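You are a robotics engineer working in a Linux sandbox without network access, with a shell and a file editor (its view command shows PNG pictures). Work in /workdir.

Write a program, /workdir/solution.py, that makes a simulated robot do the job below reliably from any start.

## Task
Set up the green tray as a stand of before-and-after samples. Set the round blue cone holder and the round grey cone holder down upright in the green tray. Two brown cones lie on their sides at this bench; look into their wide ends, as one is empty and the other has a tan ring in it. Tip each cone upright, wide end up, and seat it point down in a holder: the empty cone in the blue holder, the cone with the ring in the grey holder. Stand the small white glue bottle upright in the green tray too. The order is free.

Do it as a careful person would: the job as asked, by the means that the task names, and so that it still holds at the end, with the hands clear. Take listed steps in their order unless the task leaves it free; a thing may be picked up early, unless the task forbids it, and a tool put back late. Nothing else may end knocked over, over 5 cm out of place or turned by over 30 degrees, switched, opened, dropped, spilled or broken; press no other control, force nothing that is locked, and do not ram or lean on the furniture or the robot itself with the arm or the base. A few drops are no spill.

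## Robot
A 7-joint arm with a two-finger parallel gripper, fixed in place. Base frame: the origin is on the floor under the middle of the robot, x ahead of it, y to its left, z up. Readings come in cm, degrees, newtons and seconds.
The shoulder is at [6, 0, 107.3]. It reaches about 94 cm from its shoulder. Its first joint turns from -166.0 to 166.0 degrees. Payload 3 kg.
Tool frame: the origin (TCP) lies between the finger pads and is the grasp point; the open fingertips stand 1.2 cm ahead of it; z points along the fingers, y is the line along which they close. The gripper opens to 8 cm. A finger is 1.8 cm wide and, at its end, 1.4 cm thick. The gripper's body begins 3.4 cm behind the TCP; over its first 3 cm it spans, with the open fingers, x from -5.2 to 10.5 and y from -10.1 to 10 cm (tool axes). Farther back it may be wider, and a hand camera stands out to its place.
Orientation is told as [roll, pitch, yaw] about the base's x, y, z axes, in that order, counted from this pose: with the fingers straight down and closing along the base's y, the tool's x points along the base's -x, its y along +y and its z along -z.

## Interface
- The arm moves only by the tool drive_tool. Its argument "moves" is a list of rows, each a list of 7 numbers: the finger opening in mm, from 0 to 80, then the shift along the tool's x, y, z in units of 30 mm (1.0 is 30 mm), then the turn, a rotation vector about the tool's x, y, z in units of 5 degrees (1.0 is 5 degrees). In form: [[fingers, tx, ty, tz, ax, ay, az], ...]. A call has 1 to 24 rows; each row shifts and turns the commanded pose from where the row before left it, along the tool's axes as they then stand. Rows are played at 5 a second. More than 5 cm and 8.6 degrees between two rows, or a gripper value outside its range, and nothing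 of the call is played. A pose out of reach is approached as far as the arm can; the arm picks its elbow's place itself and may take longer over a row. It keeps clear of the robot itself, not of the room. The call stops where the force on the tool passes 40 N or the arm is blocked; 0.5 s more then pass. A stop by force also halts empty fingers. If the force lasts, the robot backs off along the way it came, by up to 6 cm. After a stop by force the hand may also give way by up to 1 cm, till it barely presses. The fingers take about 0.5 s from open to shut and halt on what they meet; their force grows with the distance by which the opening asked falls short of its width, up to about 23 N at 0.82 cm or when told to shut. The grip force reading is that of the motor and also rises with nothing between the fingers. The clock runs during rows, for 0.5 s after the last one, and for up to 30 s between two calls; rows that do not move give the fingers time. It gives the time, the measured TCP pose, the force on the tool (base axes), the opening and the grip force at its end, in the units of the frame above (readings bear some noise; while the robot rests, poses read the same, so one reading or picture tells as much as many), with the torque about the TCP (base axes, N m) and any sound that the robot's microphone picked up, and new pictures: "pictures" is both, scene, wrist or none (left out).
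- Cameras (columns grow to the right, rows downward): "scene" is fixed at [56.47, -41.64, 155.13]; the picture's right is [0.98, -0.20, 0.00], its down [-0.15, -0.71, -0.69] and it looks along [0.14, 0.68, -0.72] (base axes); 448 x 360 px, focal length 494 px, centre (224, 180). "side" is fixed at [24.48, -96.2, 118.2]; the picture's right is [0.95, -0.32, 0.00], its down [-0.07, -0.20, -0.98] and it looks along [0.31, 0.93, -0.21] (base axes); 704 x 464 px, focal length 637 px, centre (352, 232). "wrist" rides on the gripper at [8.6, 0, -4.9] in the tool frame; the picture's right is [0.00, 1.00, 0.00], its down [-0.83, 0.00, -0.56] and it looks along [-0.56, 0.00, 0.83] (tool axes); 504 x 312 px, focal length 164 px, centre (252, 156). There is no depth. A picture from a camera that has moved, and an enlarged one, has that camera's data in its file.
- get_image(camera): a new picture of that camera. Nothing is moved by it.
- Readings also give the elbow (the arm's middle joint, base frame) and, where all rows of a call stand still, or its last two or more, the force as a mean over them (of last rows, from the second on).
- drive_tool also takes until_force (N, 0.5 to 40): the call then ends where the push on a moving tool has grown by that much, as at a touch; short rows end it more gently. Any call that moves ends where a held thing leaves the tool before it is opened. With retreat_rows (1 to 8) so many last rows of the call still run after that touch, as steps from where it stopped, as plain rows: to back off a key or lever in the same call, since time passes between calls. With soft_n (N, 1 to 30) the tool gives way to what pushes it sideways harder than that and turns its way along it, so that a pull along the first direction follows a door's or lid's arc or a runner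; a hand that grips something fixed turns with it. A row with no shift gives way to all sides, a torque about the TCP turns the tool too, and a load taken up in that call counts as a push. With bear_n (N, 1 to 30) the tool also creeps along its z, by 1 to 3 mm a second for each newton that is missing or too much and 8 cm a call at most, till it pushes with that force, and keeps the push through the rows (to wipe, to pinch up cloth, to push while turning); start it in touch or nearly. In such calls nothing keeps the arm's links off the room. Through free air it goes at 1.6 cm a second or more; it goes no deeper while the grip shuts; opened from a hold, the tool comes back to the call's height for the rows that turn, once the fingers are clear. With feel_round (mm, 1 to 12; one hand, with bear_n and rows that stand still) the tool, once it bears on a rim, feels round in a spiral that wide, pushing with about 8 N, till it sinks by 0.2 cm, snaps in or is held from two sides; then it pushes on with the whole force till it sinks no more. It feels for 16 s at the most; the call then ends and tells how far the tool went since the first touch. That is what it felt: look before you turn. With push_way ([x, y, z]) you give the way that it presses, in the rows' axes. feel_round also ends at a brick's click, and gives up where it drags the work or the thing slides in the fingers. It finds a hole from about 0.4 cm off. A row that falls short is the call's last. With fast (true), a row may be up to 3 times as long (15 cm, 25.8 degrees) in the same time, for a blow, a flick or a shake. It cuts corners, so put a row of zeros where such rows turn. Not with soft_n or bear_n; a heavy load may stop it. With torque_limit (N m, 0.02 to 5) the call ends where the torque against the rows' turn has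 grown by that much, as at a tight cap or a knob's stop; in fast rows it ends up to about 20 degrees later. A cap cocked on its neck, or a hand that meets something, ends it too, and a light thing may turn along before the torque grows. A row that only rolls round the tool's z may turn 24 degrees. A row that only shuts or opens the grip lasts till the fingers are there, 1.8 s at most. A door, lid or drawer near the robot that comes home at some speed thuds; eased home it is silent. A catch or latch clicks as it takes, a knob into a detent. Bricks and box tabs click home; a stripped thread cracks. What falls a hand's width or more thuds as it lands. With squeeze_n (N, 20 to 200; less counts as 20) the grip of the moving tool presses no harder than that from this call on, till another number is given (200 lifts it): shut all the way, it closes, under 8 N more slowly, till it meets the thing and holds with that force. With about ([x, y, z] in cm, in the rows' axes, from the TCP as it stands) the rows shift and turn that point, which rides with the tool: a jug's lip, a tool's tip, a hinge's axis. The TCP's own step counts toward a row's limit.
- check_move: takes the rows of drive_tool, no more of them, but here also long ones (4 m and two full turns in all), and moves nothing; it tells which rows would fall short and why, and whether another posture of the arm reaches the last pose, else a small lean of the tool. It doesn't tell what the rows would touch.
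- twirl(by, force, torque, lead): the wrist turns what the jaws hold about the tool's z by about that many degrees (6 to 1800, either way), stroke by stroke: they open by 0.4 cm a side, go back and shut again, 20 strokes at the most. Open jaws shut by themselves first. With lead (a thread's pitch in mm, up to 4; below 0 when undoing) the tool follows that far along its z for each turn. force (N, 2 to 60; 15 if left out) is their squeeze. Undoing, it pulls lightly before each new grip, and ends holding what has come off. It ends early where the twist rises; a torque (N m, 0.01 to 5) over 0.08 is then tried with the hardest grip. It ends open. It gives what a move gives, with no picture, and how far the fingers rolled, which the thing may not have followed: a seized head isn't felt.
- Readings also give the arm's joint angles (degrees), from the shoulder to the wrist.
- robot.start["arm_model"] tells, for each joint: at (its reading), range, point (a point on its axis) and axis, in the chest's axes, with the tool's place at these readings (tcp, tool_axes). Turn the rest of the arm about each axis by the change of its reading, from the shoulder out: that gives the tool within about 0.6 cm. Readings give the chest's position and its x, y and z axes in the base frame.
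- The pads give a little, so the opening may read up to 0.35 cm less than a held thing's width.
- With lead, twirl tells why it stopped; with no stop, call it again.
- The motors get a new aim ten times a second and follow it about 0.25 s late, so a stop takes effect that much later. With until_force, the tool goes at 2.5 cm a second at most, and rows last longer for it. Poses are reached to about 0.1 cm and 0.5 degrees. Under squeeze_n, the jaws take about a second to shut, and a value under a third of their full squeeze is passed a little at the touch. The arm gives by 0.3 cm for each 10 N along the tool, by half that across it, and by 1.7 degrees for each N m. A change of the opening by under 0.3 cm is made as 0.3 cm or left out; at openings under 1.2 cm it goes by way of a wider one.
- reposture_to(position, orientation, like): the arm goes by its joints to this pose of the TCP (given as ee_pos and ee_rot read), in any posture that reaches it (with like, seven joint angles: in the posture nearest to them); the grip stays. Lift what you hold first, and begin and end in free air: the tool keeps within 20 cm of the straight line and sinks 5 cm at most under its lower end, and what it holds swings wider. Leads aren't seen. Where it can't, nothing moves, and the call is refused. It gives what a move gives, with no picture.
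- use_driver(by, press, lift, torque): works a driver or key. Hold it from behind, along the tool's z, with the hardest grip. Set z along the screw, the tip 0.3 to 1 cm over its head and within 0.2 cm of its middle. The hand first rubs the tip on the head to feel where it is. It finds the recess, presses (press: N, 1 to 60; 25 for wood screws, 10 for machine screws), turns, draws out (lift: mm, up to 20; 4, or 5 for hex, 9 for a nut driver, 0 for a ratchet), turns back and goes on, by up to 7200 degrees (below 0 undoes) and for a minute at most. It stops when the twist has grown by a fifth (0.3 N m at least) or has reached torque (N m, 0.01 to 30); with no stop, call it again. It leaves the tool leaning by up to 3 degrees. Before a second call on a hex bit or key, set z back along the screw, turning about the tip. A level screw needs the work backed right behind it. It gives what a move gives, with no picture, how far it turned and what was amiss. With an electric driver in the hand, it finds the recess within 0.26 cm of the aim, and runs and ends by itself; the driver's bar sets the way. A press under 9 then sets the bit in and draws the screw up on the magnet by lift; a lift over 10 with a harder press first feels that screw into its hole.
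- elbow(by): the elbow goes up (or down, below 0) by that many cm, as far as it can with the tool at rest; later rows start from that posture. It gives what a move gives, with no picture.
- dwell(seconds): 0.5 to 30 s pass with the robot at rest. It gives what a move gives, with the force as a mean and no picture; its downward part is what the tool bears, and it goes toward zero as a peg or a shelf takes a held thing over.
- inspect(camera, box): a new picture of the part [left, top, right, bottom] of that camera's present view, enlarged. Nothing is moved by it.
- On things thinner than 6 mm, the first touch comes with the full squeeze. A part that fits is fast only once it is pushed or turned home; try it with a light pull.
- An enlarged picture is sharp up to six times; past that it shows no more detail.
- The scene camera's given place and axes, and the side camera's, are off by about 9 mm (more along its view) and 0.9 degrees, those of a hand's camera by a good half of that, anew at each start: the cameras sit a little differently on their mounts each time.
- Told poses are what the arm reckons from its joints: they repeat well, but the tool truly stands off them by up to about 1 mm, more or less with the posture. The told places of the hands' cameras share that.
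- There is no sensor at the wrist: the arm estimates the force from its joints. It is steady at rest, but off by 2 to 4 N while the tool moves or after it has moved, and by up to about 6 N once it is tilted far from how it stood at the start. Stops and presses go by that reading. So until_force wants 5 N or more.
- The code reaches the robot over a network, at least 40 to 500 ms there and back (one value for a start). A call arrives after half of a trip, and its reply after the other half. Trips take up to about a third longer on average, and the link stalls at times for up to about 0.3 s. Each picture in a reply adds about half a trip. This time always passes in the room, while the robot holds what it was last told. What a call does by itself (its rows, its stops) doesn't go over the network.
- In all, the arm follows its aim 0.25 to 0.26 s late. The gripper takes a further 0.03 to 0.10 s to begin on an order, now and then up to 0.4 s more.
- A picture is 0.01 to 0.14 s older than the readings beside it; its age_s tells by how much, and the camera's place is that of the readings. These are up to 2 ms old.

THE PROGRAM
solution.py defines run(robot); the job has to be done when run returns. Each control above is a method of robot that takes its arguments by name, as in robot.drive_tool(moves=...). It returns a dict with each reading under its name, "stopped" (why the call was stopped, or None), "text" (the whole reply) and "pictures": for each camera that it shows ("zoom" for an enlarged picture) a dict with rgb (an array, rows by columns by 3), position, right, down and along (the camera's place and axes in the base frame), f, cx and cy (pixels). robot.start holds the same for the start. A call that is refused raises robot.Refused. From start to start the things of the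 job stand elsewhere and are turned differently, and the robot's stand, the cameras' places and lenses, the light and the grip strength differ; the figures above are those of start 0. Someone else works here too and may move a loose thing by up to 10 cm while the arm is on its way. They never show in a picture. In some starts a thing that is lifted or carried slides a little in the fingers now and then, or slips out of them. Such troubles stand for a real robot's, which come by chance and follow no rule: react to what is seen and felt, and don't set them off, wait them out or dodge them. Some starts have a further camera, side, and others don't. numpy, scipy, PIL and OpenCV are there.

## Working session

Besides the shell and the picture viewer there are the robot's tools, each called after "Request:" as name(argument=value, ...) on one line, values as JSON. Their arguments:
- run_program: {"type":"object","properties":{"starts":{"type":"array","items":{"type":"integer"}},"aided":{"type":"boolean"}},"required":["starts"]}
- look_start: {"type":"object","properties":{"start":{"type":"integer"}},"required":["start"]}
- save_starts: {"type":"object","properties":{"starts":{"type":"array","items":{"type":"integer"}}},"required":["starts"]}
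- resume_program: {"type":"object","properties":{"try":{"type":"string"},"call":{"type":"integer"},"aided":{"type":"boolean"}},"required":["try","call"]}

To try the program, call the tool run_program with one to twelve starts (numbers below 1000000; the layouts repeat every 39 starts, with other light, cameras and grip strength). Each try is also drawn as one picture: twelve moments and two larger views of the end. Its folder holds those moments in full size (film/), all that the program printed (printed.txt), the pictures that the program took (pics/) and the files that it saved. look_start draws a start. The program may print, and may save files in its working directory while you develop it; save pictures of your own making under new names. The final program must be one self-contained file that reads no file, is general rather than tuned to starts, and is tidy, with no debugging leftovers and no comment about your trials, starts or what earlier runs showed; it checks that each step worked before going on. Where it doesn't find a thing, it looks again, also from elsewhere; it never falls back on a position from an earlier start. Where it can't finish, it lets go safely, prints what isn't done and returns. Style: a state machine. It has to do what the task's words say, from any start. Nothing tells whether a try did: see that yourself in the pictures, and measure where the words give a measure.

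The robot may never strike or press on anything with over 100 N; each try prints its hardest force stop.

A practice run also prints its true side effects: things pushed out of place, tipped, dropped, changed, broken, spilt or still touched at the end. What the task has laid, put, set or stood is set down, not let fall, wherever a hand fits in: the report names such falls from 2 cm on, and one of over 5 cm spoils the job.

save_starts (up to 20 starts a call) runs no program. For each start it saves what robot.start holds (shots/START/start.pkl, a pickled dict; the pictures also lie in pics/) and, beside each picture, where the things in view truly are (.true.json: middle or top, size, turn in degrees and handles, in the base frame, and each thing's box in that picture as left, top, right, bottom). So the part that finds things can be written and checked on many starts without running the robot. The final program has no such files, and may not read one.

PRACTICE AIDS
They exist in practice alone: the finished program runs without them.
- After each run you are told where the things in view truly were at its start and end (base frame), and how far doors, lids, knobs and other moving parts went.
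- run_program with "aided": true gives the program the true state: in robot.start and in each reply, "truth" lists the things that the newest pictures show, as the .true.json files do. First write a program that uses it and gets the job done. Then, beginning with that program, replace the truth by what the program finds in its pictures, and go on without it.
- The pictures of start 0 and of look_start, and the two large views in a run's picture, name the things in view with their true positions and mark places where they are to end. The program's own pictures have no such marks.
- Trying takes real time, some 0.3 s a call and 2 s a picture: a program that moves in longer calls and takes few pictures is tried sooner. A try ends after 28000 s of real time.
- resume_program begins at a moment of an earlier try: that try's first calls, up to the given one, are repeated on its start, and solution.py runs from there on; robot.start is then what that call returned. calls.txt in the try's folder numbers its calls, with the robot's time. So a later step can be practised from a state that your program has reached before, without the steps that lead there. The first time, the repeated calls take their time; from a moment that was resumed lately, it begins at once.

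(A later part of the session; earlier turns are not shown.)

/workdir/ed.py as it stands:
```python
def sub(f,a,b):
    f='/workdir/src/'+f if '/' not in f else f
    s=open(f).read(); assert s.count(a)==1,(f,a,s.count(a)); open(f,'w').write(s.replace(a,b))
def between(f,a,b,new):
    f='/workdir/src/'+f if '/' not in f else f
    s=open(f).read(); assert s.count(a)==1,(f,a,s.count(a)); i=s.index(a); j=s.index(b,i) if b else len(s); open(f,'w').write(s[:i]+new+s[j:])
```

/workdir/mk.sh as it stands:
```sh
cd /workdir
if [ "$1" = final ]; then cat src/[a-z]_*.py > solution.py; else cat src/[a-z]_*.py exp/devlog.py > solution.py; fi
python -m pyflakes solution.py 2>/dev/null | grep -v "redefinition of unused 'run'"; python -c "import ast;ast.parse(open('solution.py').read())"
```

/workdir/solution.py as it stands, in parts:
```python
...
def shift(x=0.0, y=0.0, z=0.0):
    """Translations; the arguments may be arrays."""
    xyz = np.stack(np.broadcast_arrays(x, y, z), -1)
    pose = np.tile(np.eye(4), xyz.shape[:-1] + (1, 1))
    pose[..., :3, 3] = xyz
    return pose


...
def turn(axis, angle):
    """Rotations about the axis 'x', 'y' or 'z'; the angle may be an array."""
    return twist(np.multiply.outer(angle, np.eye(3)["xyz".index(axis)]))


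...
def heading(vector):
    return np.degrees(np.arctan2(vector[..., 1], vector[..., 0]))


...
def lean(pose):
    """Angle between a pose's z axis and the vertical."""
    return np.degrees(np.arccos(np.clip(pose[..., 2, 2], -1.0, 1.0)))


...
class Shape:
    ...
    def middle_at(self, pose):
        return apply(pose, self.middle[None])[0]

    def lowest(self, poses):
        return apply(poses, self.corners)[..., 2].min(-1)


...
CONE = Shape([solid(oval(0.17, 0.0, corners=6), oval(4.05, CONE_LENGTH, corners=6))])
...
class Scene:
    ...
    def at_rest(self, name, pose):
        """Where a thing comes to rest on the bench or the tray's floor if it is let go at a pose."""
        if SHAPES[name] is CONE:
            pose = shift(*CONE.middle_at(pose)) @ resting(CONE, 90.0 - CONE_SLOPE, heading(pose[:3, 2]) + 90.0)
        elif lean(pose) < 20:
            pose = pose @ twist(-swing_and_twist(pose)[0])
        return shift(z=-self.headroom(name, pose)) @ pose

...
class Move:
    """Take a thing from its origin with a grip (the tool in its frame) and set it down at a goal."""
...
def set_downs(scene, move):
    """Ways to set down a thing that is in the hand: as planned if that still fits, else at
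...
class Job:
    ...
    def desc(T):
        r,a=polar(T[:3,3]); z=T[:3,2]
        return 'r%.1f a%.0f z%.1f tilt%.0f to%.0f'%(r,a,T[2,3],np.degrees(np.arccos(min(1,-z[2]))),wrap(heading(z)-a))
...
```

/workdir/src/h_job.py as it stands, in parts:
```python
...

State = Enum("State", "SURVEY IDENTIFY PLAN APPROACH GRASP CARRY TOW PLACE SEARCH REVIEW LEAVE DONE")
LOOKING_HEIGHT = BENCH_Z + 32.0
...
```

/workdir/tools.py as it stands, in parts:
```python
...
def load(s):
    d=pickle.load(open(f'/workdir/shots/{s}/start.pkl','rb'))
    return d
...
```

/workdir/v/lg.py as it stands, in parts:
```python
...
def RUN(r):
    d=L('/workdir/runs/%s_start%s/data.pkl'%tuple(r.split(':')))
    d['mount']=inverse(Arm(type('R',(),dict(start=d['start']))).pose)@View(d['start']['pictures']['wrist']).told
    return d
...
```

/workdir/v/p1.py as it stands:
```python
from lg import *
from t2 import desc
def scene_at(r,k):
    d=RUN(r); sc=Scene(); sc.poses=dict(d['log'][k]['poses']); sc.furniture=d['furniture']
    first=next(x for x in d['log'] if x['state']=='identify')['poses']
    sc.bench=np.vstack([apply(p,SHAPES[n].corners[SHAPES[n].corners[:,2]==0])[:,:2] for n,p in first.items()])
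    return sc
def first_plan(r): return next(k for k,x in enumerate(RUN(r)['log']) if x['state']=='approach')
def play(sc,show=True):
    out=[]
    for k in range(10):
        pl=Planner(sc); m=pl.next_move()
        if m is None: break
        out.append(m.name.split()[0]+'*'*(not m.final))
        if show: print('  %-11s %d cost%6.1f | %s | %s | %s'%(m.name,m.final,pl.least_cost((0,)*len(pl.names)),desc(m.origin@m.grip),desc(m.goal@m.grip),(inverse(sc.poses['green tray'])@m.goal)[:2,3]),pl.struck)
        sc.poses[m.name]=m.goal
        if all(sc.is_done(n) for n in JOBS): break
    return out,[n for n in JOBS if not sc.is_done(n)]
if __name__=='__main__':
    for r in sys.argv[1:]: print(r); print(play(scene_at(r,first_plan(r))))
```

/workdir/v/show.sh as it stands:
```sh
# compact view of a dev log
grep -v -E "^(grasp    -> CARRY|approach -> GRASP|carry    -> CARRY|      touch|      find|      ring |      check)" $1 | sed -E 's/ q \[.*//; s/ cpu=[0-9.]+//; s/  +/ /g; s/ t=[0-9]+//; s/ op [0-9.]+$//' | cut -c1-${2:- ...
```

```bash
cd /workdir && export OMP_NUM_THREADS=1 OPENBLAS_NUM_THREADS=1; bash v/show.sh runs/025_start47/dev.txt 150 | grep -n -B3 -A6 "^tow"; bash mk.sh; cat > v/p8.py <<'EOF'
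from p1 import *
import time
for r,k in (('024:47',14),('025:54',22),('025:77',27)):
    d=RUN(r); sc=scene_at(r,k); m=Move(**d['log'][k]['move']); t=time.process_time()
    print(r,d['log'][k]['state'],m.name)
    for x in set_downs(sc,m): print('  ',x.final,desc(x.goal@x.grip),'%.1f'%(time.process_time()-t))
    p=sc.at_rest('empty cone',shift(70,5,80)@turn('z',33)@turn('y',62)@turn('z',10)); print(lean(p),heading(p[:3,2]),CONE.lowest(p),CONE.middle_at(p))
EOF
cd v && python p8.py; cd ..; bash mk.sh final; python - <<'EOF'
import ast,re,collections
src=open('solution.py').read(); t=ast.parse(src)
words=collections.Counter(re.findall(r'[A-Za-z_]\w*',src))
names=set()
for n in ast.walk(t):
    if isinstance(n,(ast.FunctionDef,ast.ClassDef)): names.add(n.name)
    if isinstance(n,ast.Name) and isinstance(n.ctx,ast.Store): names.add(n.id)
    if isinstance(n,ast.Attribute) and isinstance(n.ctx,ast.Store): names.add(n.attr)
    if isinstance(n,ast.alias): names.add(n.asname or n.name)
    if isinstance(n,ast.arg): names.add(n.arg)
print([n for n in names if words[n]<2])
for f in ast.walk(t):
    if isinstance(f,ast.FunctionDef):
        st={n.id for n in ast.walk(f) if isinstance(n,ast.Name) and isinstance(n.ctx,ast.Store)}|{a.arg for a in f.args.args}
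        ld={n.id for n in ast.walk(f) if isinstance(n,ast.Name) and isinstance(n.ctx,ast.Load)}
        if st-ld-{'_','self'}: print(f.name,st-ld-{'_','self'})
print(len(src.splitlines()),max(map(len,src.splitlines())))
EOF
```

```text
9-plan -> APPROACH pic=9 empty cone final=0 | r66.4 a2 z79.4 tilt51 to103 | r85.5 a9 z86.7 tilt52 to0
10- slid 0.21 0.9
11-carry -> TOW pic=13 empty err [-0.08 -0. -0.06] yaw 0 tilt 28/28
12:tow -> CARRY pic=13 r80.2 a9 z91.3 tilt51 to-1
13- slid 1.25 7.0
14-carry -> PLACE pic=15 empty err [-0.05 0.05 0.04] yaw -0 tilt 71/71
15-place -> PLAN pic=16 empty err [-0.08 -0.06 -0.05] yaw -0 tilt 71/71
16-plan -> SEARCH pic=16 empty cone final=0 | r66.3 a2 z79.4 tilt51 to103 | r66.3 a2 z79.4 tilt56 to108
17-search -> PLAN pic=18
18-plan -> APPROACH pic=18 grey holder final=1 | r59.2 a16 z78.7 tilt0 to120 | r55.4 a30 z79.1 tilt0 to60
024:47 place empty cone
71.00000000000001 33.0 75.0 [73.67  7.38 76.75]
025:54 place grey holder
   True r55.4 tilt  0 to  59 st 0.0 q7  -59 0.6
   True r63.3 tilt  0 to  59 st 0.0 q7  -59 0.6
   True r63.3 tilt  0 to 119 st 0.1 q7 -117 0.6
   True r55.4 tilt  0 to 119 st 0.1 q7 -117 0.6
   True r55.4 tilt  0 to -61 st 0.1 q7   61 0.6
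   True r63.3 tilt  0 to -61 st 0.1 q7   61 0.6
   False r59.2 tilt  0 to 119 st 0.1 q7 -117 0.6
   False r63.0 tilt  0 to 117 st 0.1 q7 -117 0.6
   False r65.8 tilt  0 to 118 st 0.1 q7 -117 0.6
   False r66.8 tilt  0 to 115 st 0.1 q7 -117 0.6
   False r68.7 tilt  0 to 119 st 0.1 q7 -117 0.6
   False r69.6 tilt  0 to 116 st 0.1 q7 -117 0.6
71.00000000000001 33.0 75.0 [73.67  7.38 76.75]
025:77 place ring cone
   True r73.3 tilt 48 to  62 st 0.8 q7 -117 0.0
   False r62.9 tilt 34 to 136 st 0.1 q7  -31 0.0
   False r73.4 tilt 34 to  42 st 0.6 q7   27 0.1
   False r62.6 tilt 34 to  41 st 1.3 q7    4 0.1
   False r62.3 tilt 34 to  72 st 0.5 q7   -2 0.1
   False r72.4 tilt 34 to  98 st 0.3 q7   -2 0.1
   False r67.6 tilt 34 to  70 st 0.5 q7   10 0.1
   False r69.3 tilt 34 to  41 st 0.8 q7   21 0.1
71.00000000000001 33.0 75.0 [73.67  7.38 76.75]
['review', 'carry', 'identify', 'survey', 'grasp', 'approach']
1758 115
```

```bash
cd /workdir && python - <<'EOF'
from ed import *
sub('h_job.py',' REVIEW LEAVE DONE")',' REVIEW LEAVE")')
EOF
bash mk.sh final; rm -rf /tmp/src_026; cp -r src /tmp/src_026; tail -5 solution.py; grep -n "open(\|pickle\|truth" solution.py
```

```text
        print("Not in place: " + ", ".join(undone) if undone else "The stand of samples is set up.")


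def run(robot):
    Job(robot).run()
```

Request:
run_program(starts=[312,313,314,315,316,317,318,319,320,321,322,323])

```text
start 312: the program ran to its end; ended at 258 s after 137 calls; force stops 0; side effects: none; picture: runs/026_start312/film.png
truly, at the start (base frame, cm): cone holder middle [92.5, 20.8, 77.6], turned -44.0 degrees; green packing tray top [53.3, 32.1, 75.4], turned -47.0 degrees; cone holder middle [80.0, 23.6, 77.6], turned 64.0 degrees; brown cone middle [70.6, 6.6, 76.8], turned 30.0 degrees; blue cone holder top [92.5, 20.8, 75.5], turned -44.0 degrees; finished cone middle [44.3, 31.1, 77.2], turned 128.0 degrees; grey cone holder top [80.0, 23.6, 75.5], turned 64.0 degrees; glue bottle middle [96.2, 8.8, 80.4], turned 178.0 degrees; black backpack middle [42.7, 62.8, 82.5], turned -45.0 degrees; green packing tray middle [53.3, 32.1, 77.5], turned -47.0 degrees; backpack strap middle [26.4, 42.3, 67.6]; drill feed lever middle [23.6, 73.5, 111.5], turned to -0.0 degrees (shut 0.0, open 75.0); backpack strap middle [20.3, 48.2, 64.6]; tied cable coil middle [67.5, 61.9, 75.8], turned -105.0 degrees; drill switch middle [11.1, 70.5, 106.4], turned to -12.0 degrees (shut -12.0, open 12.0); drill quill middle [14.8, 74.2, 102.0], slid to -0.0 (shut 0.0, open 4.6)
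truly, at the end (base frame, cm): cone holder middle [51.2, 22.3, 78.0], turned -154.0 degrees; green packing tray top [53.3, 32.1, 75.4], turned -47.0 degrees; cone holder middle [58.9, 38.1, 78.0], turned 94.0 degrees; brown cone middle [51.2, 22.3, 80.8], turned 86.0 degrees; blue cone holder top [51.2, 22.3, 75.9], turned -154.0 degrees; finished cone middle [58.9, 38.2, 80.8], turned 94.0 degrees; grey cone holder top [58.9, 38.1, 75.9], turned 94.0 degrees; glue bottle middle [43.5, 30.5, 80.8], turned 4.0 degrees; green packing tray middle [53.3, 32.1, 77.5], turned -47.0 degrees; black backpack middle [42.7, 62.8, 82.5], turned -45.0 degrees; tied cable coil middle [67.5, 61.9, 75.8], turned -105.0 degrees
truly, parts that move: drill feed lever turns from 0 (shut) to 75 (open) degrees: -0 at the start, -0 to -0 on the way, -0 at the end; drill switch turns from -12 (shut) to 12 (open) degrees: -12 at the start, -12 to -12 on the way, -12 at the end; drill quill slides from 0 (shut) to 46 (open) mm: -0 at the start, -0 to -0 on the way, -0 at the end
The stand of samples is set up.

start 313: the program ran to its end; ended at 229 s after 131 calls; force stops 0; side effects: none; picture: runs/026_start313/film.png
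truly, at the start (base frame, cm): cone holder middle [32.9, 81.1, 77.6], turned -172.0 degrees; green packing tray top [13.0, 71.0, 75.4], turned 0.0 degrees; cone holder middle [33.0, 61.0, 77.6], turned 0.0 degrees; brown cone middle [45.2, 59.6, 76.8], turned 75.0 degrees; blue cone holder top [32.9, 81.1, 75.5], turned -172.0 degrees; finished cone middle [7.6, 63.7, 77.2], turned 175.0 degrees; grey cone holder top [33.0, 61.0, 75.5], turned 0.0 degrees; glue bottle middle [50.5, 79.1, 80.4], turned -26.0 degrees; green packing tray middle [13.0, 71.0, 77.5], turned 0.0 degrees; black backpack middle [-14.2, 79.6, 82.5], turned 0.0 degrees; backpack strap middle [-11.2, 53.6, 67.6]; backpack strap middle [-19.7, 53.5, 64.6]; drill feed lever middle [-35.3, 73.7, 111.5], turned to -0.0 degrees (shut 0.0, open 75.0); drill switch middle [-42.0, 62.8, 106.4], turned to -12.0 degrees (shut -12.0, open 12.0); drill quill middle [-42.0, 68.0, 102.0], slid to -0.0 (shut 0.0, open 4.6); drill chuck middle [-42.0, 68.0, 95.0], turned to 0.0 degrees (shut 0.0, open 360.0)
truly, at the end (base frame, cm): cone holder middle [12.9, 62.9, 78.0], turned -39.0 degrees; green packing tray top [13.0, 71.0, 75.4], turned 0.0 degrees; cone holder middle [7.5, 79.3, 78.0], turned 28.0 degrees; brown cone middle [12.9, 62.9, 80.8], turned 141.0 degrees; blue cone holder top [12.9, 62.9, 75.9], turned -39.0 degrees; finished cone middle [7.5, 79.3, 80.8], turned -152.0 degrees; grey cone holder top [7.5, 79.3, 75.9], turned 28.0 degrees; glue bottle middle [18.3, 71.2, 80.8], turned 83.0 degrees; green packing tray middle [13.0, 71.0, 77.5], turned 0.0 degrees; black backpack middle [-14.2, 79.6, 82.5], turned 0.0 degrees; tied cable coil middle [4.0, 96.5, 75.8], turned -60.0 degrees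; marker pen middle [-2.5, 109.2, 115.4], turned -4.0 degrees; orange box middle [10.0, 110.7, 117.0], turned 6.0 degrees; blue label box middle [19.5, 111.5, 115.9], turned 6.0 degrees; drill feed lever middle [-35.3, 73.7, 111.5], turned to -0.0 degrees (shut 0.0, open 75.0)
truly, parts that move: drill feed lever turns from 0 (shut) to 75 (open) degrees: -0 at the start, -0 to -0 on the way, -0 at the end; drill switch turns from -12 (shut) to 12 (open) degrees: -12 at the start, -12 to -12 on the way, -12 at the end; drill quill slides from 0 (shut) to 46 (open) mm: -0 at the start, -0 to -0 on the way, -0 at the end; drill chuck turns from 0 (shut) to 360 (open) degrees: 0 at the start, 0 to 0 on the way, 0 at the end
The stand of samples is set up.

start 314: the program ran to its end; ended at 247 s after 131 calls; force stops 0; side effects: none; picture: runs/026_start314/film.png
truly, at the start (base frame, cm): cone holder middle [37.1, 75.2, 77.6], turned 98.0 degrees; green packing tray top [13.0, 66.0, 75.4], turned 0.0 degrees; cone holder middle [33.0, 56.0, 77.6], turned 0.0 degrees; brown cone middle [45.2, 54.6, 76.8], turned 75.0 degrees; blue cone holder top [37.1, 75.2, 75.5], turned 98.0 degrees; finished cone middle [7.6, 58.7, 77.2], turned 175.0 degrees; grey cone holder top [33.0, 56.0, 75.5], turned 0.0 degrees; glue bottle middle [48.7, 64.5, 80.4], turned -42.0 degrees; tan ring middle [74.6, 53.6, 75.8], turned 169.0 degrees; tan ring middle [74.0, 56.6, 77.1], turned -74.0 degrees
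truly, at the end (base frame, cm): cone holder middle [12.9, 74.2, 78.0], turned 91.0 degrees; green packing tray top [13.0, 66.0, 75.4], turned 0.0 degrees; cone holder middle [18.6, 57.8, 78.0], turned 136.0 degrees; brown cone middle [12.9, 74.2, 80.8], turned 151.0 degrees; blue cone holder top [12.9, 74.2, 75.9], turned 91.0 degrees; finished cone middle [18.6, 57.8, 80.8], turned -104.0 degrees; grey cone holder top [18.6, 57.8, 75.9], turned 136.0 degrees; glue bottle middle [7.3, 65.8, 80.8], turned 6.0 degrees; green packing tray middle [13.0, 66.0, 77.5], turned 0.0 degrees; black backpack middle [-14.2, 74.6, 82.5], turned 0.0 degrees; tied cable coil middle [4.0, 91.5, 75.8], turned -60.0 degrees; orange box middle [10.0, 105.7, 117.0], turned 6.0 degrees; marker pen middle [-2.5, 104.2, 115.4], turned -4.0 degrees; blue label box middle [19.5, 106.5, 115.9], turned 6.0 degrees; marker pen middle [32.5, 103.8, 115.4], turned 3.0 degrees
The stand of samples is set up.

start 315: the program ran to its end; ended at 278 s after 147 calls; force stops 0; side effects: glue was dropped, not set down; glue bottle was let fall 6 cm into its place; picture: runs/026_start315/film.png
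truly, at the start (base frame, cm): cone holder middle [83.9, 21.8, 77.6], turned -107.0 degrees; green packing tray top [55.9, 37.5, 75.4], turned -45.0 degrees; cone holder middle [61.4, 16.5, 77.6], turned -32.0 degrees; brown cone middle [70.6, 6.6, 76.8], turned 30.0 degrees; blue cone holder top [83.9, 21.8, 75.5], turned -107.0 degrees; finished cone middle [46.9, 36.1, 77.2], turned 130.0 degrees; grey cone holder top [61.4, 16.5, 75.5], turned -32.0 degrees; glue bottle middle [93.5, 11.5, 80.4], turned 81.0 degrees; green packing tray middle [55.9, 37.5, 77.5], turned -45.0 degrees; black backpack middle [42.7, 62.8, 82.5], turned -45.0 degrees; backpack strap middle [26.4, 42.3, 67.6]
truly, at the end (base frame, cm): cone holder middle [61.6, 43.4, 78.0], turned -78.0 degrees; green packing tray top [55.9, 37.5, 75.4], turned -45.0 degrees; cone holder middle [54.0, 27.7, 78.0], turned -90.0 degrees; brown cone middle [61.6, 43.4, 80.8], turned 102.0 degrees; blue cone holder top [61.6, 43.4, 75.9], turned -78.0 degrees; finished cone middle [54.0, 27.7, 80.8], turned -150.0 degrees; grey cone holder top [54.0, 27.7, 75.9], turned -90.0 degrees; glue bottle middle [60.1, 33.1, 80.8], turned -28.0 degrees; green packing tray middle [55.9, 37.5, 77.5], turned -45.0 degrees; black backpack middle [42.7, 62.8, 82.5], turned -45.0 degrees; tied cable coil middle [67.5, 61.9, 75.8], turned -105.0 degrees; orange box middle [81.8, 67.7, 117.0], turned -39.0 degrees; blue label box middle [89.1, 61.5, 115.9], turned -39.0 degrees; marker pen middle [96.4, 50.4, 115.4], turned -42.0 degrees; drill feed lever middle [23.6, 73.5, 111.5], turned to -0.0 degrees (shut 0.0, open 75.0)
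truly, parts that move: drill feed lever turns from 0 (shut) to 75 (open) degrees: -0 at the start, -0 to -0 on the way, -0 at the end
The glue bottle slipped out of the fingers.
The stand of samples is set up.

start 316: the program ran to its end; ended at 305 s after 170 calls; force stops 0; side effects: none; picture: runs/026_start316/film.png
truly, at the start (base frame, cm): cone holder middle [83.9, 33.6, 77.6], turned 0.0 degrees; green packing tray top [55.9, 37.5, 75.4], turned -45.0 degrees; cone holder middle [74.0, 23.8, 77.6], turned 149.0 degrees; brown cone middle [70.6, 6.6, 76.8], turned 30.0 degrees; blue cone holder top [83.9, 33.6, 75.5], turned 0.0 degrees; finished cone middle [46.9, 36.1, 77.2], turned 130.0 degrees; grey cone holder top [74.0, 23.8, 75.5], turned 149.0 degrees; glue bottle middle [95.9, 7.1, 80.4], turned 28.0 degrees
truly, at the end (base frame, cm): cone holder middle [50.1, 31.7, 78.0], turned 38.0 degrees; green packing tray top [55.9, 37.5, 75.4], turned -45.0 degrees; cone holder middle [61.6, 43.1, 78.0], turned 170.0 degrees; brown cone middle [50.1, 31.7, 80.8], turned 98.0 degrees; blue cone holder top [50.1, 31.7, 75.9], turned 38.0 degrees; finished cone middle [61.6, 43.1, 80.8], turned 110.0 degrees; grey cone holder top [61.6, 43.1, 75.9], turned 170.0 degrees; glue bottle middle [60.0, 33.6, 80.8], turned 72.0 degrees; green packing tray middle [55.9, 37.5, 77.5], turned -45.0 degrees; black backpack middle [42.7, 62.8, 82.5], turned -45.0 degrees; tied cable coil middle [67.5, 61.9, 75.8], turned -105.0 degrees; orange box middle [81.8, 67.7, 117.0], turned -39.0 degrees; marker pen middle [71.9, 75.4, 115.4], turned -49.0 degrees; blue label box middle [89.1, 61.5, 115.9], turned -39.0 degrees
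The stand of samples is set up.

start 317: the program ran to its end; ended at 237 s after 131 calls; force stops 0; side effects: none; picture: runs/026_start317/film.png
truly, at the start (base frame, cm): cone holder middle [92.8, 22.0, 77.6], turned 95.0 degrees; green packing tray top [59.3, 41.6, 75.4], turned -46.0 degrees; cone holder middle [67.2, 23.1, 77.6], turned -46.0 degrees; brown cone middle [77.7, 13.7, 76.8], turned 30.0 degrees; blue cone holder top [92.8, 22.0, 75.5], turned 95.0 degrees; finished cone middle [50.2, 40.4, 77.2], turned 129.0 degrees; grey cone holder top [67.2, 23.1, 75.5], turned -46.0 degrees; glue bottle middle [90.2, 4.5, 80.4], turned 27.0 degrees; green packing tray middle [59.3, 41.6, 77.5], turned -46.0 degrees; backpack strap middle [33.5, 49.4, 67.6]
truly, at the end (base frame, cm): cone holder middle [57.2, 31.8, 78.0], turned 33.0 degrees; green packing tray top [59.3, 41.6, 75.4], turned -46.0 degrees; cone holder middle [69.0, 43.3, 78.0], turned -19.0 degrees; brown cone middle [57.2, 31.8, 80.8], turned 93.0 degrees; blue cone holder top [57.2, 31.8, 75.9], turned 33.0 degrees; finished cone middle [69.0, 43.3, 80.8], turned 101.0 degrees; glue bottle middle [59.2, 41.6, 80.8], turned 52.0 degrees; green packing tray middle [59.3, 41.6, 77.5], turned -46.0 degrees; black backpack middle [49.8, 69.9, 82.5], turned -45.0 degrees; tied cable coil middle [74.6, 68.9, 75.8], turned -105.0 degrees; marker pen middle [79.0, 82.5, 115.4], turned -49.0 degrees; drill feed lever middle [30.7, 80.6, 111.5], turned to -0.0 degrees (shut 0.0, open 75.0)
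truly, parts that move: drill feed lever turns from 0 (shut) to 75 (open) degrees: -0 at the start, -0 to -0 on the way, -0 at the end
The stand of samples is set up.

start 318: the program ran to its end; ended at 260 s after 132 calls; force stops 0; side effects: none; picture: runs/026_start318/film.png
truly, at the start (base frame, cm): cone holder middle [55.6, 71.5, 77.6], turned 10.0 degrees; green packing tray top [17.9, 69.0, 75.4], turned 84.0 degrees; cone holder middle [43.3, 69.0, 77.6], turned 160.0 degrees; brown cone middle [45.2, 54.6, 76.8], turned 75.0 degrees; blue cone holder top [55.6, 71.5, 75.5], turned 10.0 degrees; finished cone middle [24.6, 62.9, 77.2], turned -101.0 degrees; grey cone holder top [43.3, 69.0, 75.5], turned 160.0 degrees; glue bottle middle [63.8, 51.1, 80.4], turned 0.0 degrees; backpack strap middle [-11.2, 48.6, 67.6]; black backpack middle [-14.2, 74.6, 82.5], turned 0.0 degrees; green packing tray middle [17.9, 69.0, 77.5], turned 84.0 degrees; backpack strap middle [-19.7, 48.5, 64.6]
truly, at the end (base frame, cm): cone holder middle [26.0, 68.4, 78.0], turned 131.0 degrees; green packing tray top [17.9, 69.0, 75.4], turned 84.0 degrees; cone holder middle [10.0, 70.1, 78.0], turned -158.0 degrees; brown cone middle [26.0, 68.4, 80.8], turned 130.0 degrees; finished cone middle [10.0, 70.1, 80.8], turned -158.0 degrees; grey cone holder top [10.0, 70.1, 75.9], turned -158.0 degrees; glue bottle middle [17.8, 69.0, 80.8], turned 180.0 degrees; green packing tray middle [17.9, 69.0, 77.5], turned 84.0 degrees; orange box middle [10.0, 105.7, 117.0], turned 6.0 degrees; blue label box middle [19.5, 106.5, 115.9], turned 6.0 degrees; black backpack middle [-14.2, 74.6, 82.5], turned 0.0 degrees; tied cable coil middle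 [4.0, 91.5, 75.8], turned -60.0 degrees; marker pen middle [-2.5, 104.2, 115.4], turned -4.0 degrees; marker pen middle [32.5, 103.8, 115.4], turned 3.0 degrees; marker pen middle [32.8, 106.8, 115.4], turned 6.0 degrees
The stand of samples is set up.

start 319: the program ran to its end; ended at 307 s after 155 calls; force stops 0; side effects: none; picture: runs/026_start319/film.png
truly, at the start (base frame, cm): cone holder middle [36.7, 79.4, 77.6], turned -148.0 degrees; green packing tray top [13.0, 66.0, 75.4], turned 0.0 degrees; cone holder middle [33.0, 56.0, 77.6], turned 0.0 degrees; brown cone middle [45.2, 54.6, 76.8], turned 75.0 degrees; blue cone holder top [36.7, 79.4, 75.5], turned -148.0 degrees; finished cone middle [7.6, 58.7, 77.2], turned 175.0 degrees; grey cone holder top [33.0, 56.0, 75.5], turned 0.0 degrees; glue bottle middle [65.3, 65.3, 80.4], turned 57.0 degrees; green packing tray middle [13.0, 66.0, 77.5], turned 0.0 degrees; black backpack middle [-14.2, 74.6, 82.5], turned 0.0 degrees; backpack strap middle [-11.2, 48.6, 67.6]
truly, at the end (base frame, cm): cone holder middle [13.0, 57.7, 78.0], turned 81.0 degrees; green packing tray top [13.0, 66.0, 75.4], turned 0.0 degrees; cone holder middle [18.5, 74.4, 78.0], turned 8.0 degrees; brown cone middle [13.0, 57.7, 80.8], turned 141.0 degrees; blue cone holder top [13.0, 57.7, 75.9], turned 81.0 degrees; finished cone middle [18.5, 74.4, 80.8], turned 68.0 degrees; grey cone holder top [18.5, 74.4, 75.9], turned 8.0 degrees; glue bottle middle [7.4, 74.3, 80.8], turned -132.0 degrees; green packing tray middle [13.0, 66.0, 77.5], turned 0.0 degrees; black backpack middle [-14.2, 74.6, 82.5], turned 0.0 degrees; tied cable coil middle [4.0, 91.5, 75.8], turned -60.0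 degrees; orange box middle [10.0, 105.7, 117.0], turned 6.0 degrees; marker pen middle [-2.5, 104.2, 115.4], turned -4.0 degrees; blue label box middle [19.5, 106.5, 115.9], turned 6.0 degrees; marker pen middle [32.5, 103.8, 115.4], turned 3.0 degrees
truly, parts that move: drill feed lever turns from 0 (shut) to 75 (open) degrees: -0 at the start, -0 to -0 on the way, -0 at the end
The stand of samples is set up.

start 320: the program ran to its end; ended at 276 s after 145 calls; force stops 0; side effects: none; picture: runs/026_start320/film.png
truly, at the start (base frame, cm): cone holder middle [96.2, 13.6, 77.6], turned -27.0 degrees; green packing tray top [55.8, 37.5, 75.4], turned -45.0 degrees; cone holder middle [62.9, 16.3, 77.6], turned -45.0 degrees; brown cone middle [70.6, 6.7, 76.8], turned 30.0 degrees; blue cone holder top [96.2, 13.6, 75.5], turned -27.0 degrees; finished cone middle [46.9, 36.2, 77.2], turned 130.0 degrees; grey cone holder top [62.9, 16.3, 75.5], turned -45.0 degrees; glue bottle middle [87.0, -0.8, 80.4], turned 148.0 degrees; green packing tray middle [55.8, 37.5, 77.5], turned -45.0 degrees; backpack strap middle [26.4, 42.3, 67.6]; black backpack middle [42.7, 62.8, 82.5], turned -45.0 degrees
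truly, at the end (base frame, cm): cone holder middle [61.6, 43.4, 78.0], turned -24.0 degrees; green packing tray top [55.9, 37.5, 75.4], turned -45.0 degrees; cone holder middle [54.1, 27.9, 78.0], turned -92.0 degrees; brown cone middle [61.6, 43.4, 80.8], turned 96.0 degrees; blue cone holder top [61.6, 43.4, 75.9], turned -24.0 degrees; finished cone middle [54.1, 27.9, 80.8], turned -152.0 degrees; grey cone holder top [54.1, 27.9, 75.9], turned -92.0 degrees; glue bottle middle [51.9, 41.6, 80.8], turned -22.0 degrees; green packing tray middle [55.9, 37.5, 77.5], turned -45.0 degrees; black backpack middle [42.7, 62.8, 82.5], turned -45.0 degrees; tied cable coil middle [67.5, 61.9, 75.8], turned -105.0 degrees; orange box middle [81.8, 67.7, 117.0], turned -39.0 degrees; marker pen middle [71.9, 75.5, 115.4], turned -49.0 degrees; blue label box middle [89.1, 61.6, 115.9], turned -39.0 degrees; marker pen middle [96.4, 50.5, 115.4], turned -42.0 degrees
truly, parts that move: drill feed lever turns from 0 (shut) to 75 (open) degrees: -0 at the start, -0 to -0 on the way, -0 at the end
The stand of samples is set up.

start 321: the program ran to its end; ended at 252 s after 140 calls; force stops 0; side effects: none; picture: runs/026_start321/film.png
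truly, at the start (base frame, cm): cone holder middle [95.3, 12.7, 77.6], turned 19.0 degrees; green packing tray top [54.1, 32.7, 75.4], turned -129.0 degrees; cone holder middle [75.2, 19.9, 77.6], turned 151.0 degrees; brown cone middle [70.6, 6.6, 76.8], turned 30.0 degrees; blue cone holder top [95.3, 12.7, 75.5], turned 19.0 degrees; finished cone middle [51.8, 41.5, 77.2], turned 46.0 degrees; grey cone holder top [75.2, 19.9, 75.5], turned 151.0 degrees; glue bottle middle [77.1, -0.9, 80.4], turned -59.0 degrees; black backpack middle [42.7, 62.8, 82.5], turned -45.0 degrees; green packing tray middle [54.1, 32.7, 77.5], turned -129.0 degrees; backpack strap middle [26.4, 42.3, 67.6]; drill feed lever middle [23.6, 73.5, 111.5], turned to -0.0 degrees (shut 0.0, open 75.0); backpack strap middle [20.3, 48.2, 64.6]; drill switch middle [11.1, 70.5, 106.4], turned to -12.0 degrees (shut -12.0, open 12.0); drill quill middle [14.8, 74.2, 102.0], slid to -0.0 (shut 0.0, open 4.6); drill chuck middle [14.8, 74.2, 95.0], turned to 0.0 degrees (shut 0.0, open 360.0)
truly, at the end (base frame, cm): cone holder middle [57.5, 37.1, 78.0], turned 95.0 degrees; green packing tray top [54.1, 32.7, 75.4], turned -129.0 degrees; cone holder middle [56.9, 23.2, 78.0], turned 145.0 degrees; brown cone middle [57.5, 37.1, 80.8], turned 95.0 degrees; blue cone holder top [57.5, 37.1, 75.9], turned 95.0 degrees; finished cone middle [56.9, 23.2, 80.8], turned -155.0 degrees; grey cone holder top [56.9, 23.2, 75.9], turned 145.0 degrees; glue bottle middle [44.0, 33.4, 80.8], turned -36.0 degrees; green packing tray middle [54.1, 32.7, 77.5], turned -129.0 degrees; black backpack middle [42.7, 62.8, 82.5], turned -45.0 degrees; tied cable coil middle [67.5, 61.9, 75.8], turned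 -105.0 degrees; orange box middle [81.8, 67.7, 117.0], turned -39.0 degrees
truly, parts that move: drill feed lever turns from 0 (shut) to 75 (open) degrees: -0 at the start, -0 to -0 on the way, -0 at the end; drill switch turns from -12 (shut) to 12 (open) degrees: -12 at the start, -12 to -12 on the way, -12 at the end; drill quill slides from 0 (shut) to 46 (open) mm: -0 at the start, -0 to -0 on the way, -0 at the end; drill chuck turns from 0 (shut) to 360 (open) degrees: 0 at the start, 0 to 0 on the way, 0 at the end
The stand of samples is set up.

start 322: the program ran to its end; ended at 271 s after 157 calls; force stops 0; side effects: none; picture: runs/026_start322/film.png
truly, at the start (base frame, cm): cone holder middle [42.8, 72.2, 77.6], turned 80.0 degrees; green packing tray top [11.9, 72.4, 75.4], turned 180.0 degrees; cone holder middle [33.0, 61.0, 77.6], turned 0.0 degrees; brown cone middle [45.2, 59.6, 76.8], turned 75.0 degrees; blue cone holder top [42.8, 72.2, 75.5], turned 80.0 degrees; finished cone middle [17.4, 79.7, 77.2], turned -5.0 degrees; grey cone holder top [33.0, 61.0, 75.5], turned 0.0 degrees; glue bottle middle [56.0, 72.5, 80.4], turned -173.0 degrees
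truly, at the end (base frame, cm): cone holder middle [6.5, 80.6, 78.0], turned 138.0 degrees; green packing tray top [11.9, 72.4, 75.4], turned 180.0 degrees; cone holder middle [11.7, 64.3, 78.0], turned 26.0 degrees; brown cone middle [6.5, 80.6, 80.8], turned -162.0 degrees; blue cone holder top [6.5, 80.6, 75.9], turned 138.0 degrees; finished cone middle [11.7, 64.3, 80.8], turned -154.0 degrees; grey cone holder top [11.7, 64.3, 75.9], turned 26.0 degrees; glue bottle middle [17.5, 80.6, 80.8], turned -41.0 degrees; green packing tray middle [11.9, 72.4, 77.5], turned 180.0 degrees; black backpack middle [-14.2, 79.6, 82.5], turned 0.0 degrees; marker pen middle [-2.5, 109.2, 115.4], turned -4.0 degrees; tied cable coil middle [4.0, 96.5, 75.8], turned -60.0 degrees; orange box middle [10.0, 110.7, 117.0], turned 6.0 degrees; blue label box middle [19.5, 111.5, 115.9], turned 6.0 degrees; marker pen middle [32.5, 108.8, 115.4], turned 3.0 degrees
The glue bottle slipped out of the fingers.
The stand of samples is set up.

start 323: the program ran to its end; ended at 267 s after 126 calls; force stops 0; side effects: none; picture: runs/026_start323/film.png
truly, at the start (base frame, cm): cone holder middle [33.1, 72.8, 77.6], turned 132.0 degrees; green packing tray top [13.0, 66.0, 75.4], turned 0.0 degrees; cone holder middle [32.1, 59.8, 77.6], turned -1.0 degrees; brown cone middle [45.2, 54.6, 76.8], turned 75.0 degrees; blue cone holder top [33.1, 72.8, 75.5], turned 132.0 degrees; finished cone middle [7.6, 58.7, 77.2], turned 175.0 degrees; grey cone holder top [32.1, 59.8, 75.5], turned -1.0 degrees; glue bottle middle [56.3, 74.7, 80.4], turned -147.0 degrees; green packing tray middle [13.0, 66.0, 77.5], turned 0.0 degrees
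truly, at the end (base frame, cm): cone holder middle [12.9, 57.8, 78.0], turned -152.0 degrees; green packing tray top [13.0, 66.0, 75.4], turned 0.0 degrees; cone holder middle [12.9, 74.2, 78.0], turned 84.0 degrees; brown cone middle [12.9, 57.8, 80.8], turned 148.0 degrees; blue cone holder top [12.9, 57.8, 75.9], turned -152.0 degrees; finished cone middle [12.9, 74.2, 80.8], turned 144.0 degrees; grey cone holder top [12.9, 74.2, 75.9], turned 84.0 degrees; glue bottle middle [18.5, 65.7, 80.8], turned -128.0 degrees; green packing tray middle [13.0, 66.0, 77.5], turned 0.0 degrees; black backpack middle [-14.2, 74.6, 82.5], turned 0.0 degrees; tied cable coil middle [4.0, 91.5, 75.8], turned -60.0 degrees; marker pen middle [-2.5, 104.2, 115.4], turned -4.0 degrees; orange box middle [10.0, 105.7, 117.0], turned 6.0 degrees; blue label box middle [19.5, 106.5, 115.9], turned 6.0 degrees; marker pen middle [32.5, 103.8, 115.4], turned 3.0 degrees; drill feed lever middle [-35.3, 68.7, 111.5], turned to -0.0 degrees (shut 0.0, open 75.0)
truly, parts that move: drill feed lever turns from 0 (shut) to 75 (open) degrees: -0 at the start, -0 to -0 on the way, -0 at the end
The stand of samples is set up.
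```

```bash
cd /workdir && ls runs/026_start315 runs/026_start315/pics | head -20; wc -l runs/026_start315/calls.txt; tail -48 runs/026_start315/calls.txt | cut -c1-200
```

```text
runs/026_start315:
calls.txt
film
film.png
pics
printed.txt
solution.py

runs/026_start315/pics:
000_scene.json
000_scene.png
000_side.json
000_side.png
000_wrist.json
000_wrist.png
004_wrist.json
004_wrist.png
007_wrist.json
007_wrist.png
011_wrist.json
147 runs/026_start315/calls.txt
100 200.4 s drive_tool
101 202.7 s drive_tool
102 202.9 s get_image
103 204.7 s check_move
104 208.8 s drive_tool
105 208.9 s get_image
106 211.1 s drive_tool
107 211.3 s get_image
108 212.9 s drive_tool
109 215.8 s drive_tool
110 217.3 s drive_tool
111 219.0 s drive_tool
112 219.2 s get_image
113 219.9 s check_move
114 224.9 s drive_tool
115 225.1 s get_image
116 226.7 s drive_tool
117 228.4 s drive_tool
118 229.9 s drive_tool
119 232.2 s drive_tool
120 232.4 s get_image
121 233.2 s check_move
122 238.6 s drive_tool
123 239.5 s drive_tool
124 239.7 s get_image
125 241.5 s drive_tool
126 241.7 s get_image
127 243.1 s drive_tool
128 246.0 s drive_tool
129 247.5 s drive_tool
130 249.0 s drive_tool
131 249.2 s get_image
132 249.7 s check_move
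133 255.0 s drive_tool
134 255.2 s get_image
135 256.7 s drive_tool
136 260.2 s drive_tool
137 261.7 s drive_tool
138 264.0 s drive_tool
139 264.2 s get_image
140 264.7 s check_move
141 264.8 s check_move
142 270.3 s drive_tool
143 273.0 s drive_tool
144 273.2 s get_image
145 273.5 s check_move
146 277.8 s drive_tool
147 277.9 s get_image
```

View /workdir/runs/026_start315/film.png

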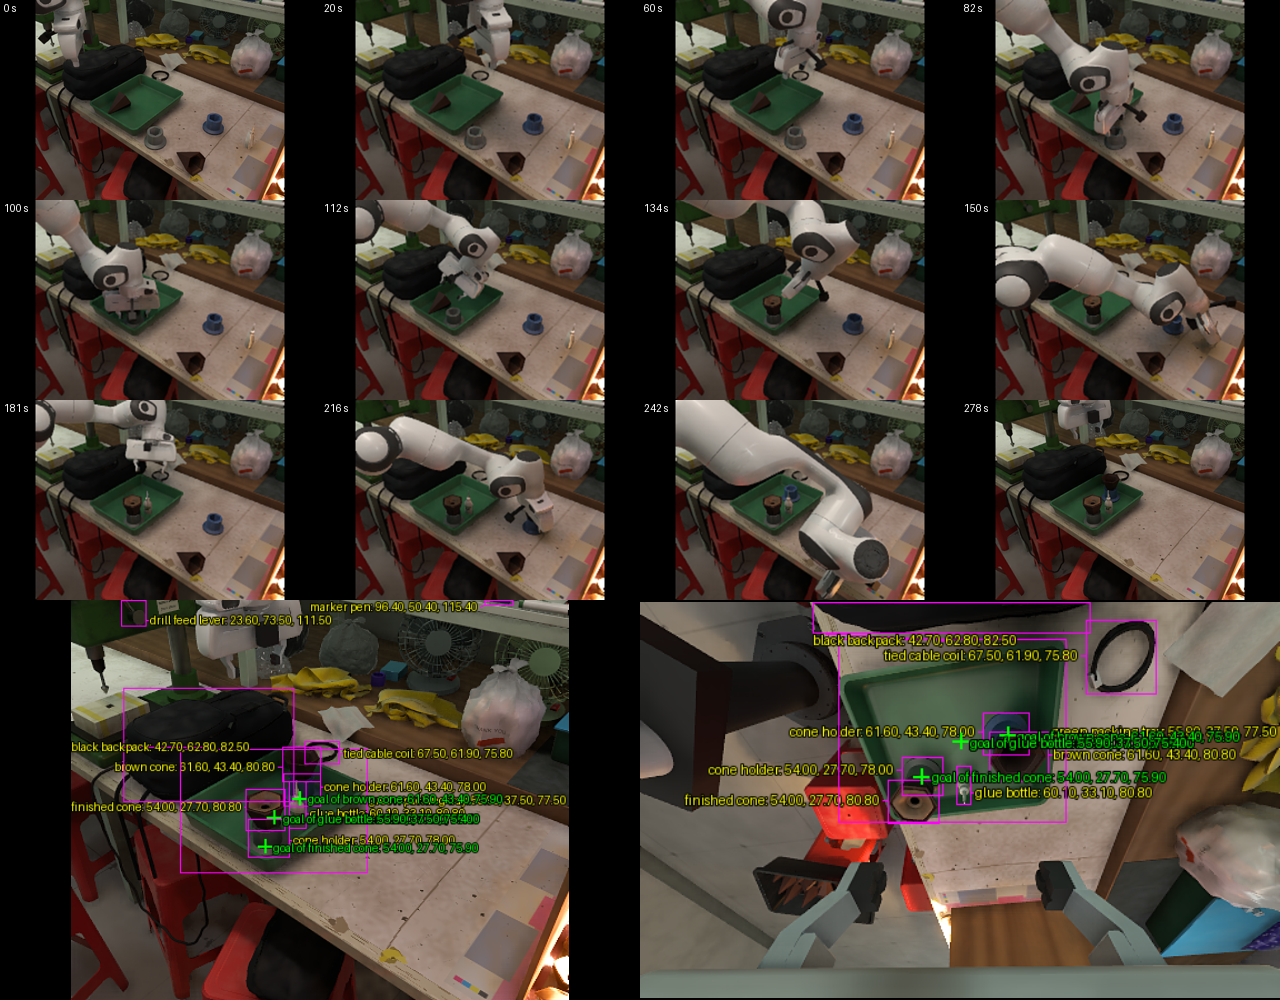

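```bash
cd /workdir && sed -n 68,100p runs/026_start315/calls.txt | tr '\n' ';' | sed 's/ s / /g; s/drive_tool/D/g'; echo; ls runs/026_start315/pics | grep wrist.png | tr '\n' ' '; python - <<'EOF'
import json,glob,cv2,numpy as np,os
fs=[f for f in sorted(glob.glob('/workdir/runs/026_start315/pics/*_wrist.png')) if 70<=int(os.path.basename(f)[:3])<=103]
ims=[]
for f in fs:
    j=json.load(open(f[:-4]+'.json')); im=cv2.imread(f); cv2.putText(im,os.path.basename(f)[:3]+' '+str(np.round(j['position'],1)),(5,20),0,0.6,(0,255,255),2); ims.append(im)
while len(ims)%3: ims.append(0*ims[0])
cv2.imwrite('/workdir/pics/m.png',np.vstack([np.hstack(ims[i:i+3]) for i in range(0,len(ims),3)]))
EOF
```

```text
68 147.3 D;69 149.0 D;70 150.5 D;71 150.6 get_image;72 151.4 check_move;73 151.5 check_move;74 157.0 D;75 158.4 D;76 160.7 D;77 162.4 D;78 162.6 check_move;79 165.9 D;80 166.0 get_image;81 166.3 check_move;82 170.2 D;83 170.4 get_image;84 175.9 check_move;85 181.4 D;86 182.5 D;87 182.6 get_image;88 184.6 D;89 184.8 get_image;90 186.4 D;91 189.3 D;92 191.0 D;93 192.6 D;94 192.8 get_image;95 193.6 check_move;96 195.0 D;97 195.2 get_image;98 197.1 D;99 198.8 D;100 200.4 D;
000_wrist.png 004_wrist.png 007_wrist.png 011_wrist.png 015_wrist.png 019_wrist.png 027_wrist.png 031_wrist.png 035_wrist.png 038_wrist.png 044_wrist.png 048_wrist.png 054_wrist.png 058_wrist.png 060_wrist.png 066_wrist.png 070_wrist.png 077_wrist.png 080_wrist.png 083_wrist.png 089_wrist.png 099_wrist.png 103_wrist.png 108_wrist.png 110_wrist.png 116_wrist.png 119_wrist.png 125_wrist.png 128_wrist.png 130_wrist.png 136_wrist.png 139_wrist.png 145_wrist.png 149_wrist.png 152_wrist.png 157_wrist.png 161_wrist.png 166_wrist.png 172_wrist.png 175_wrist.png 
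```

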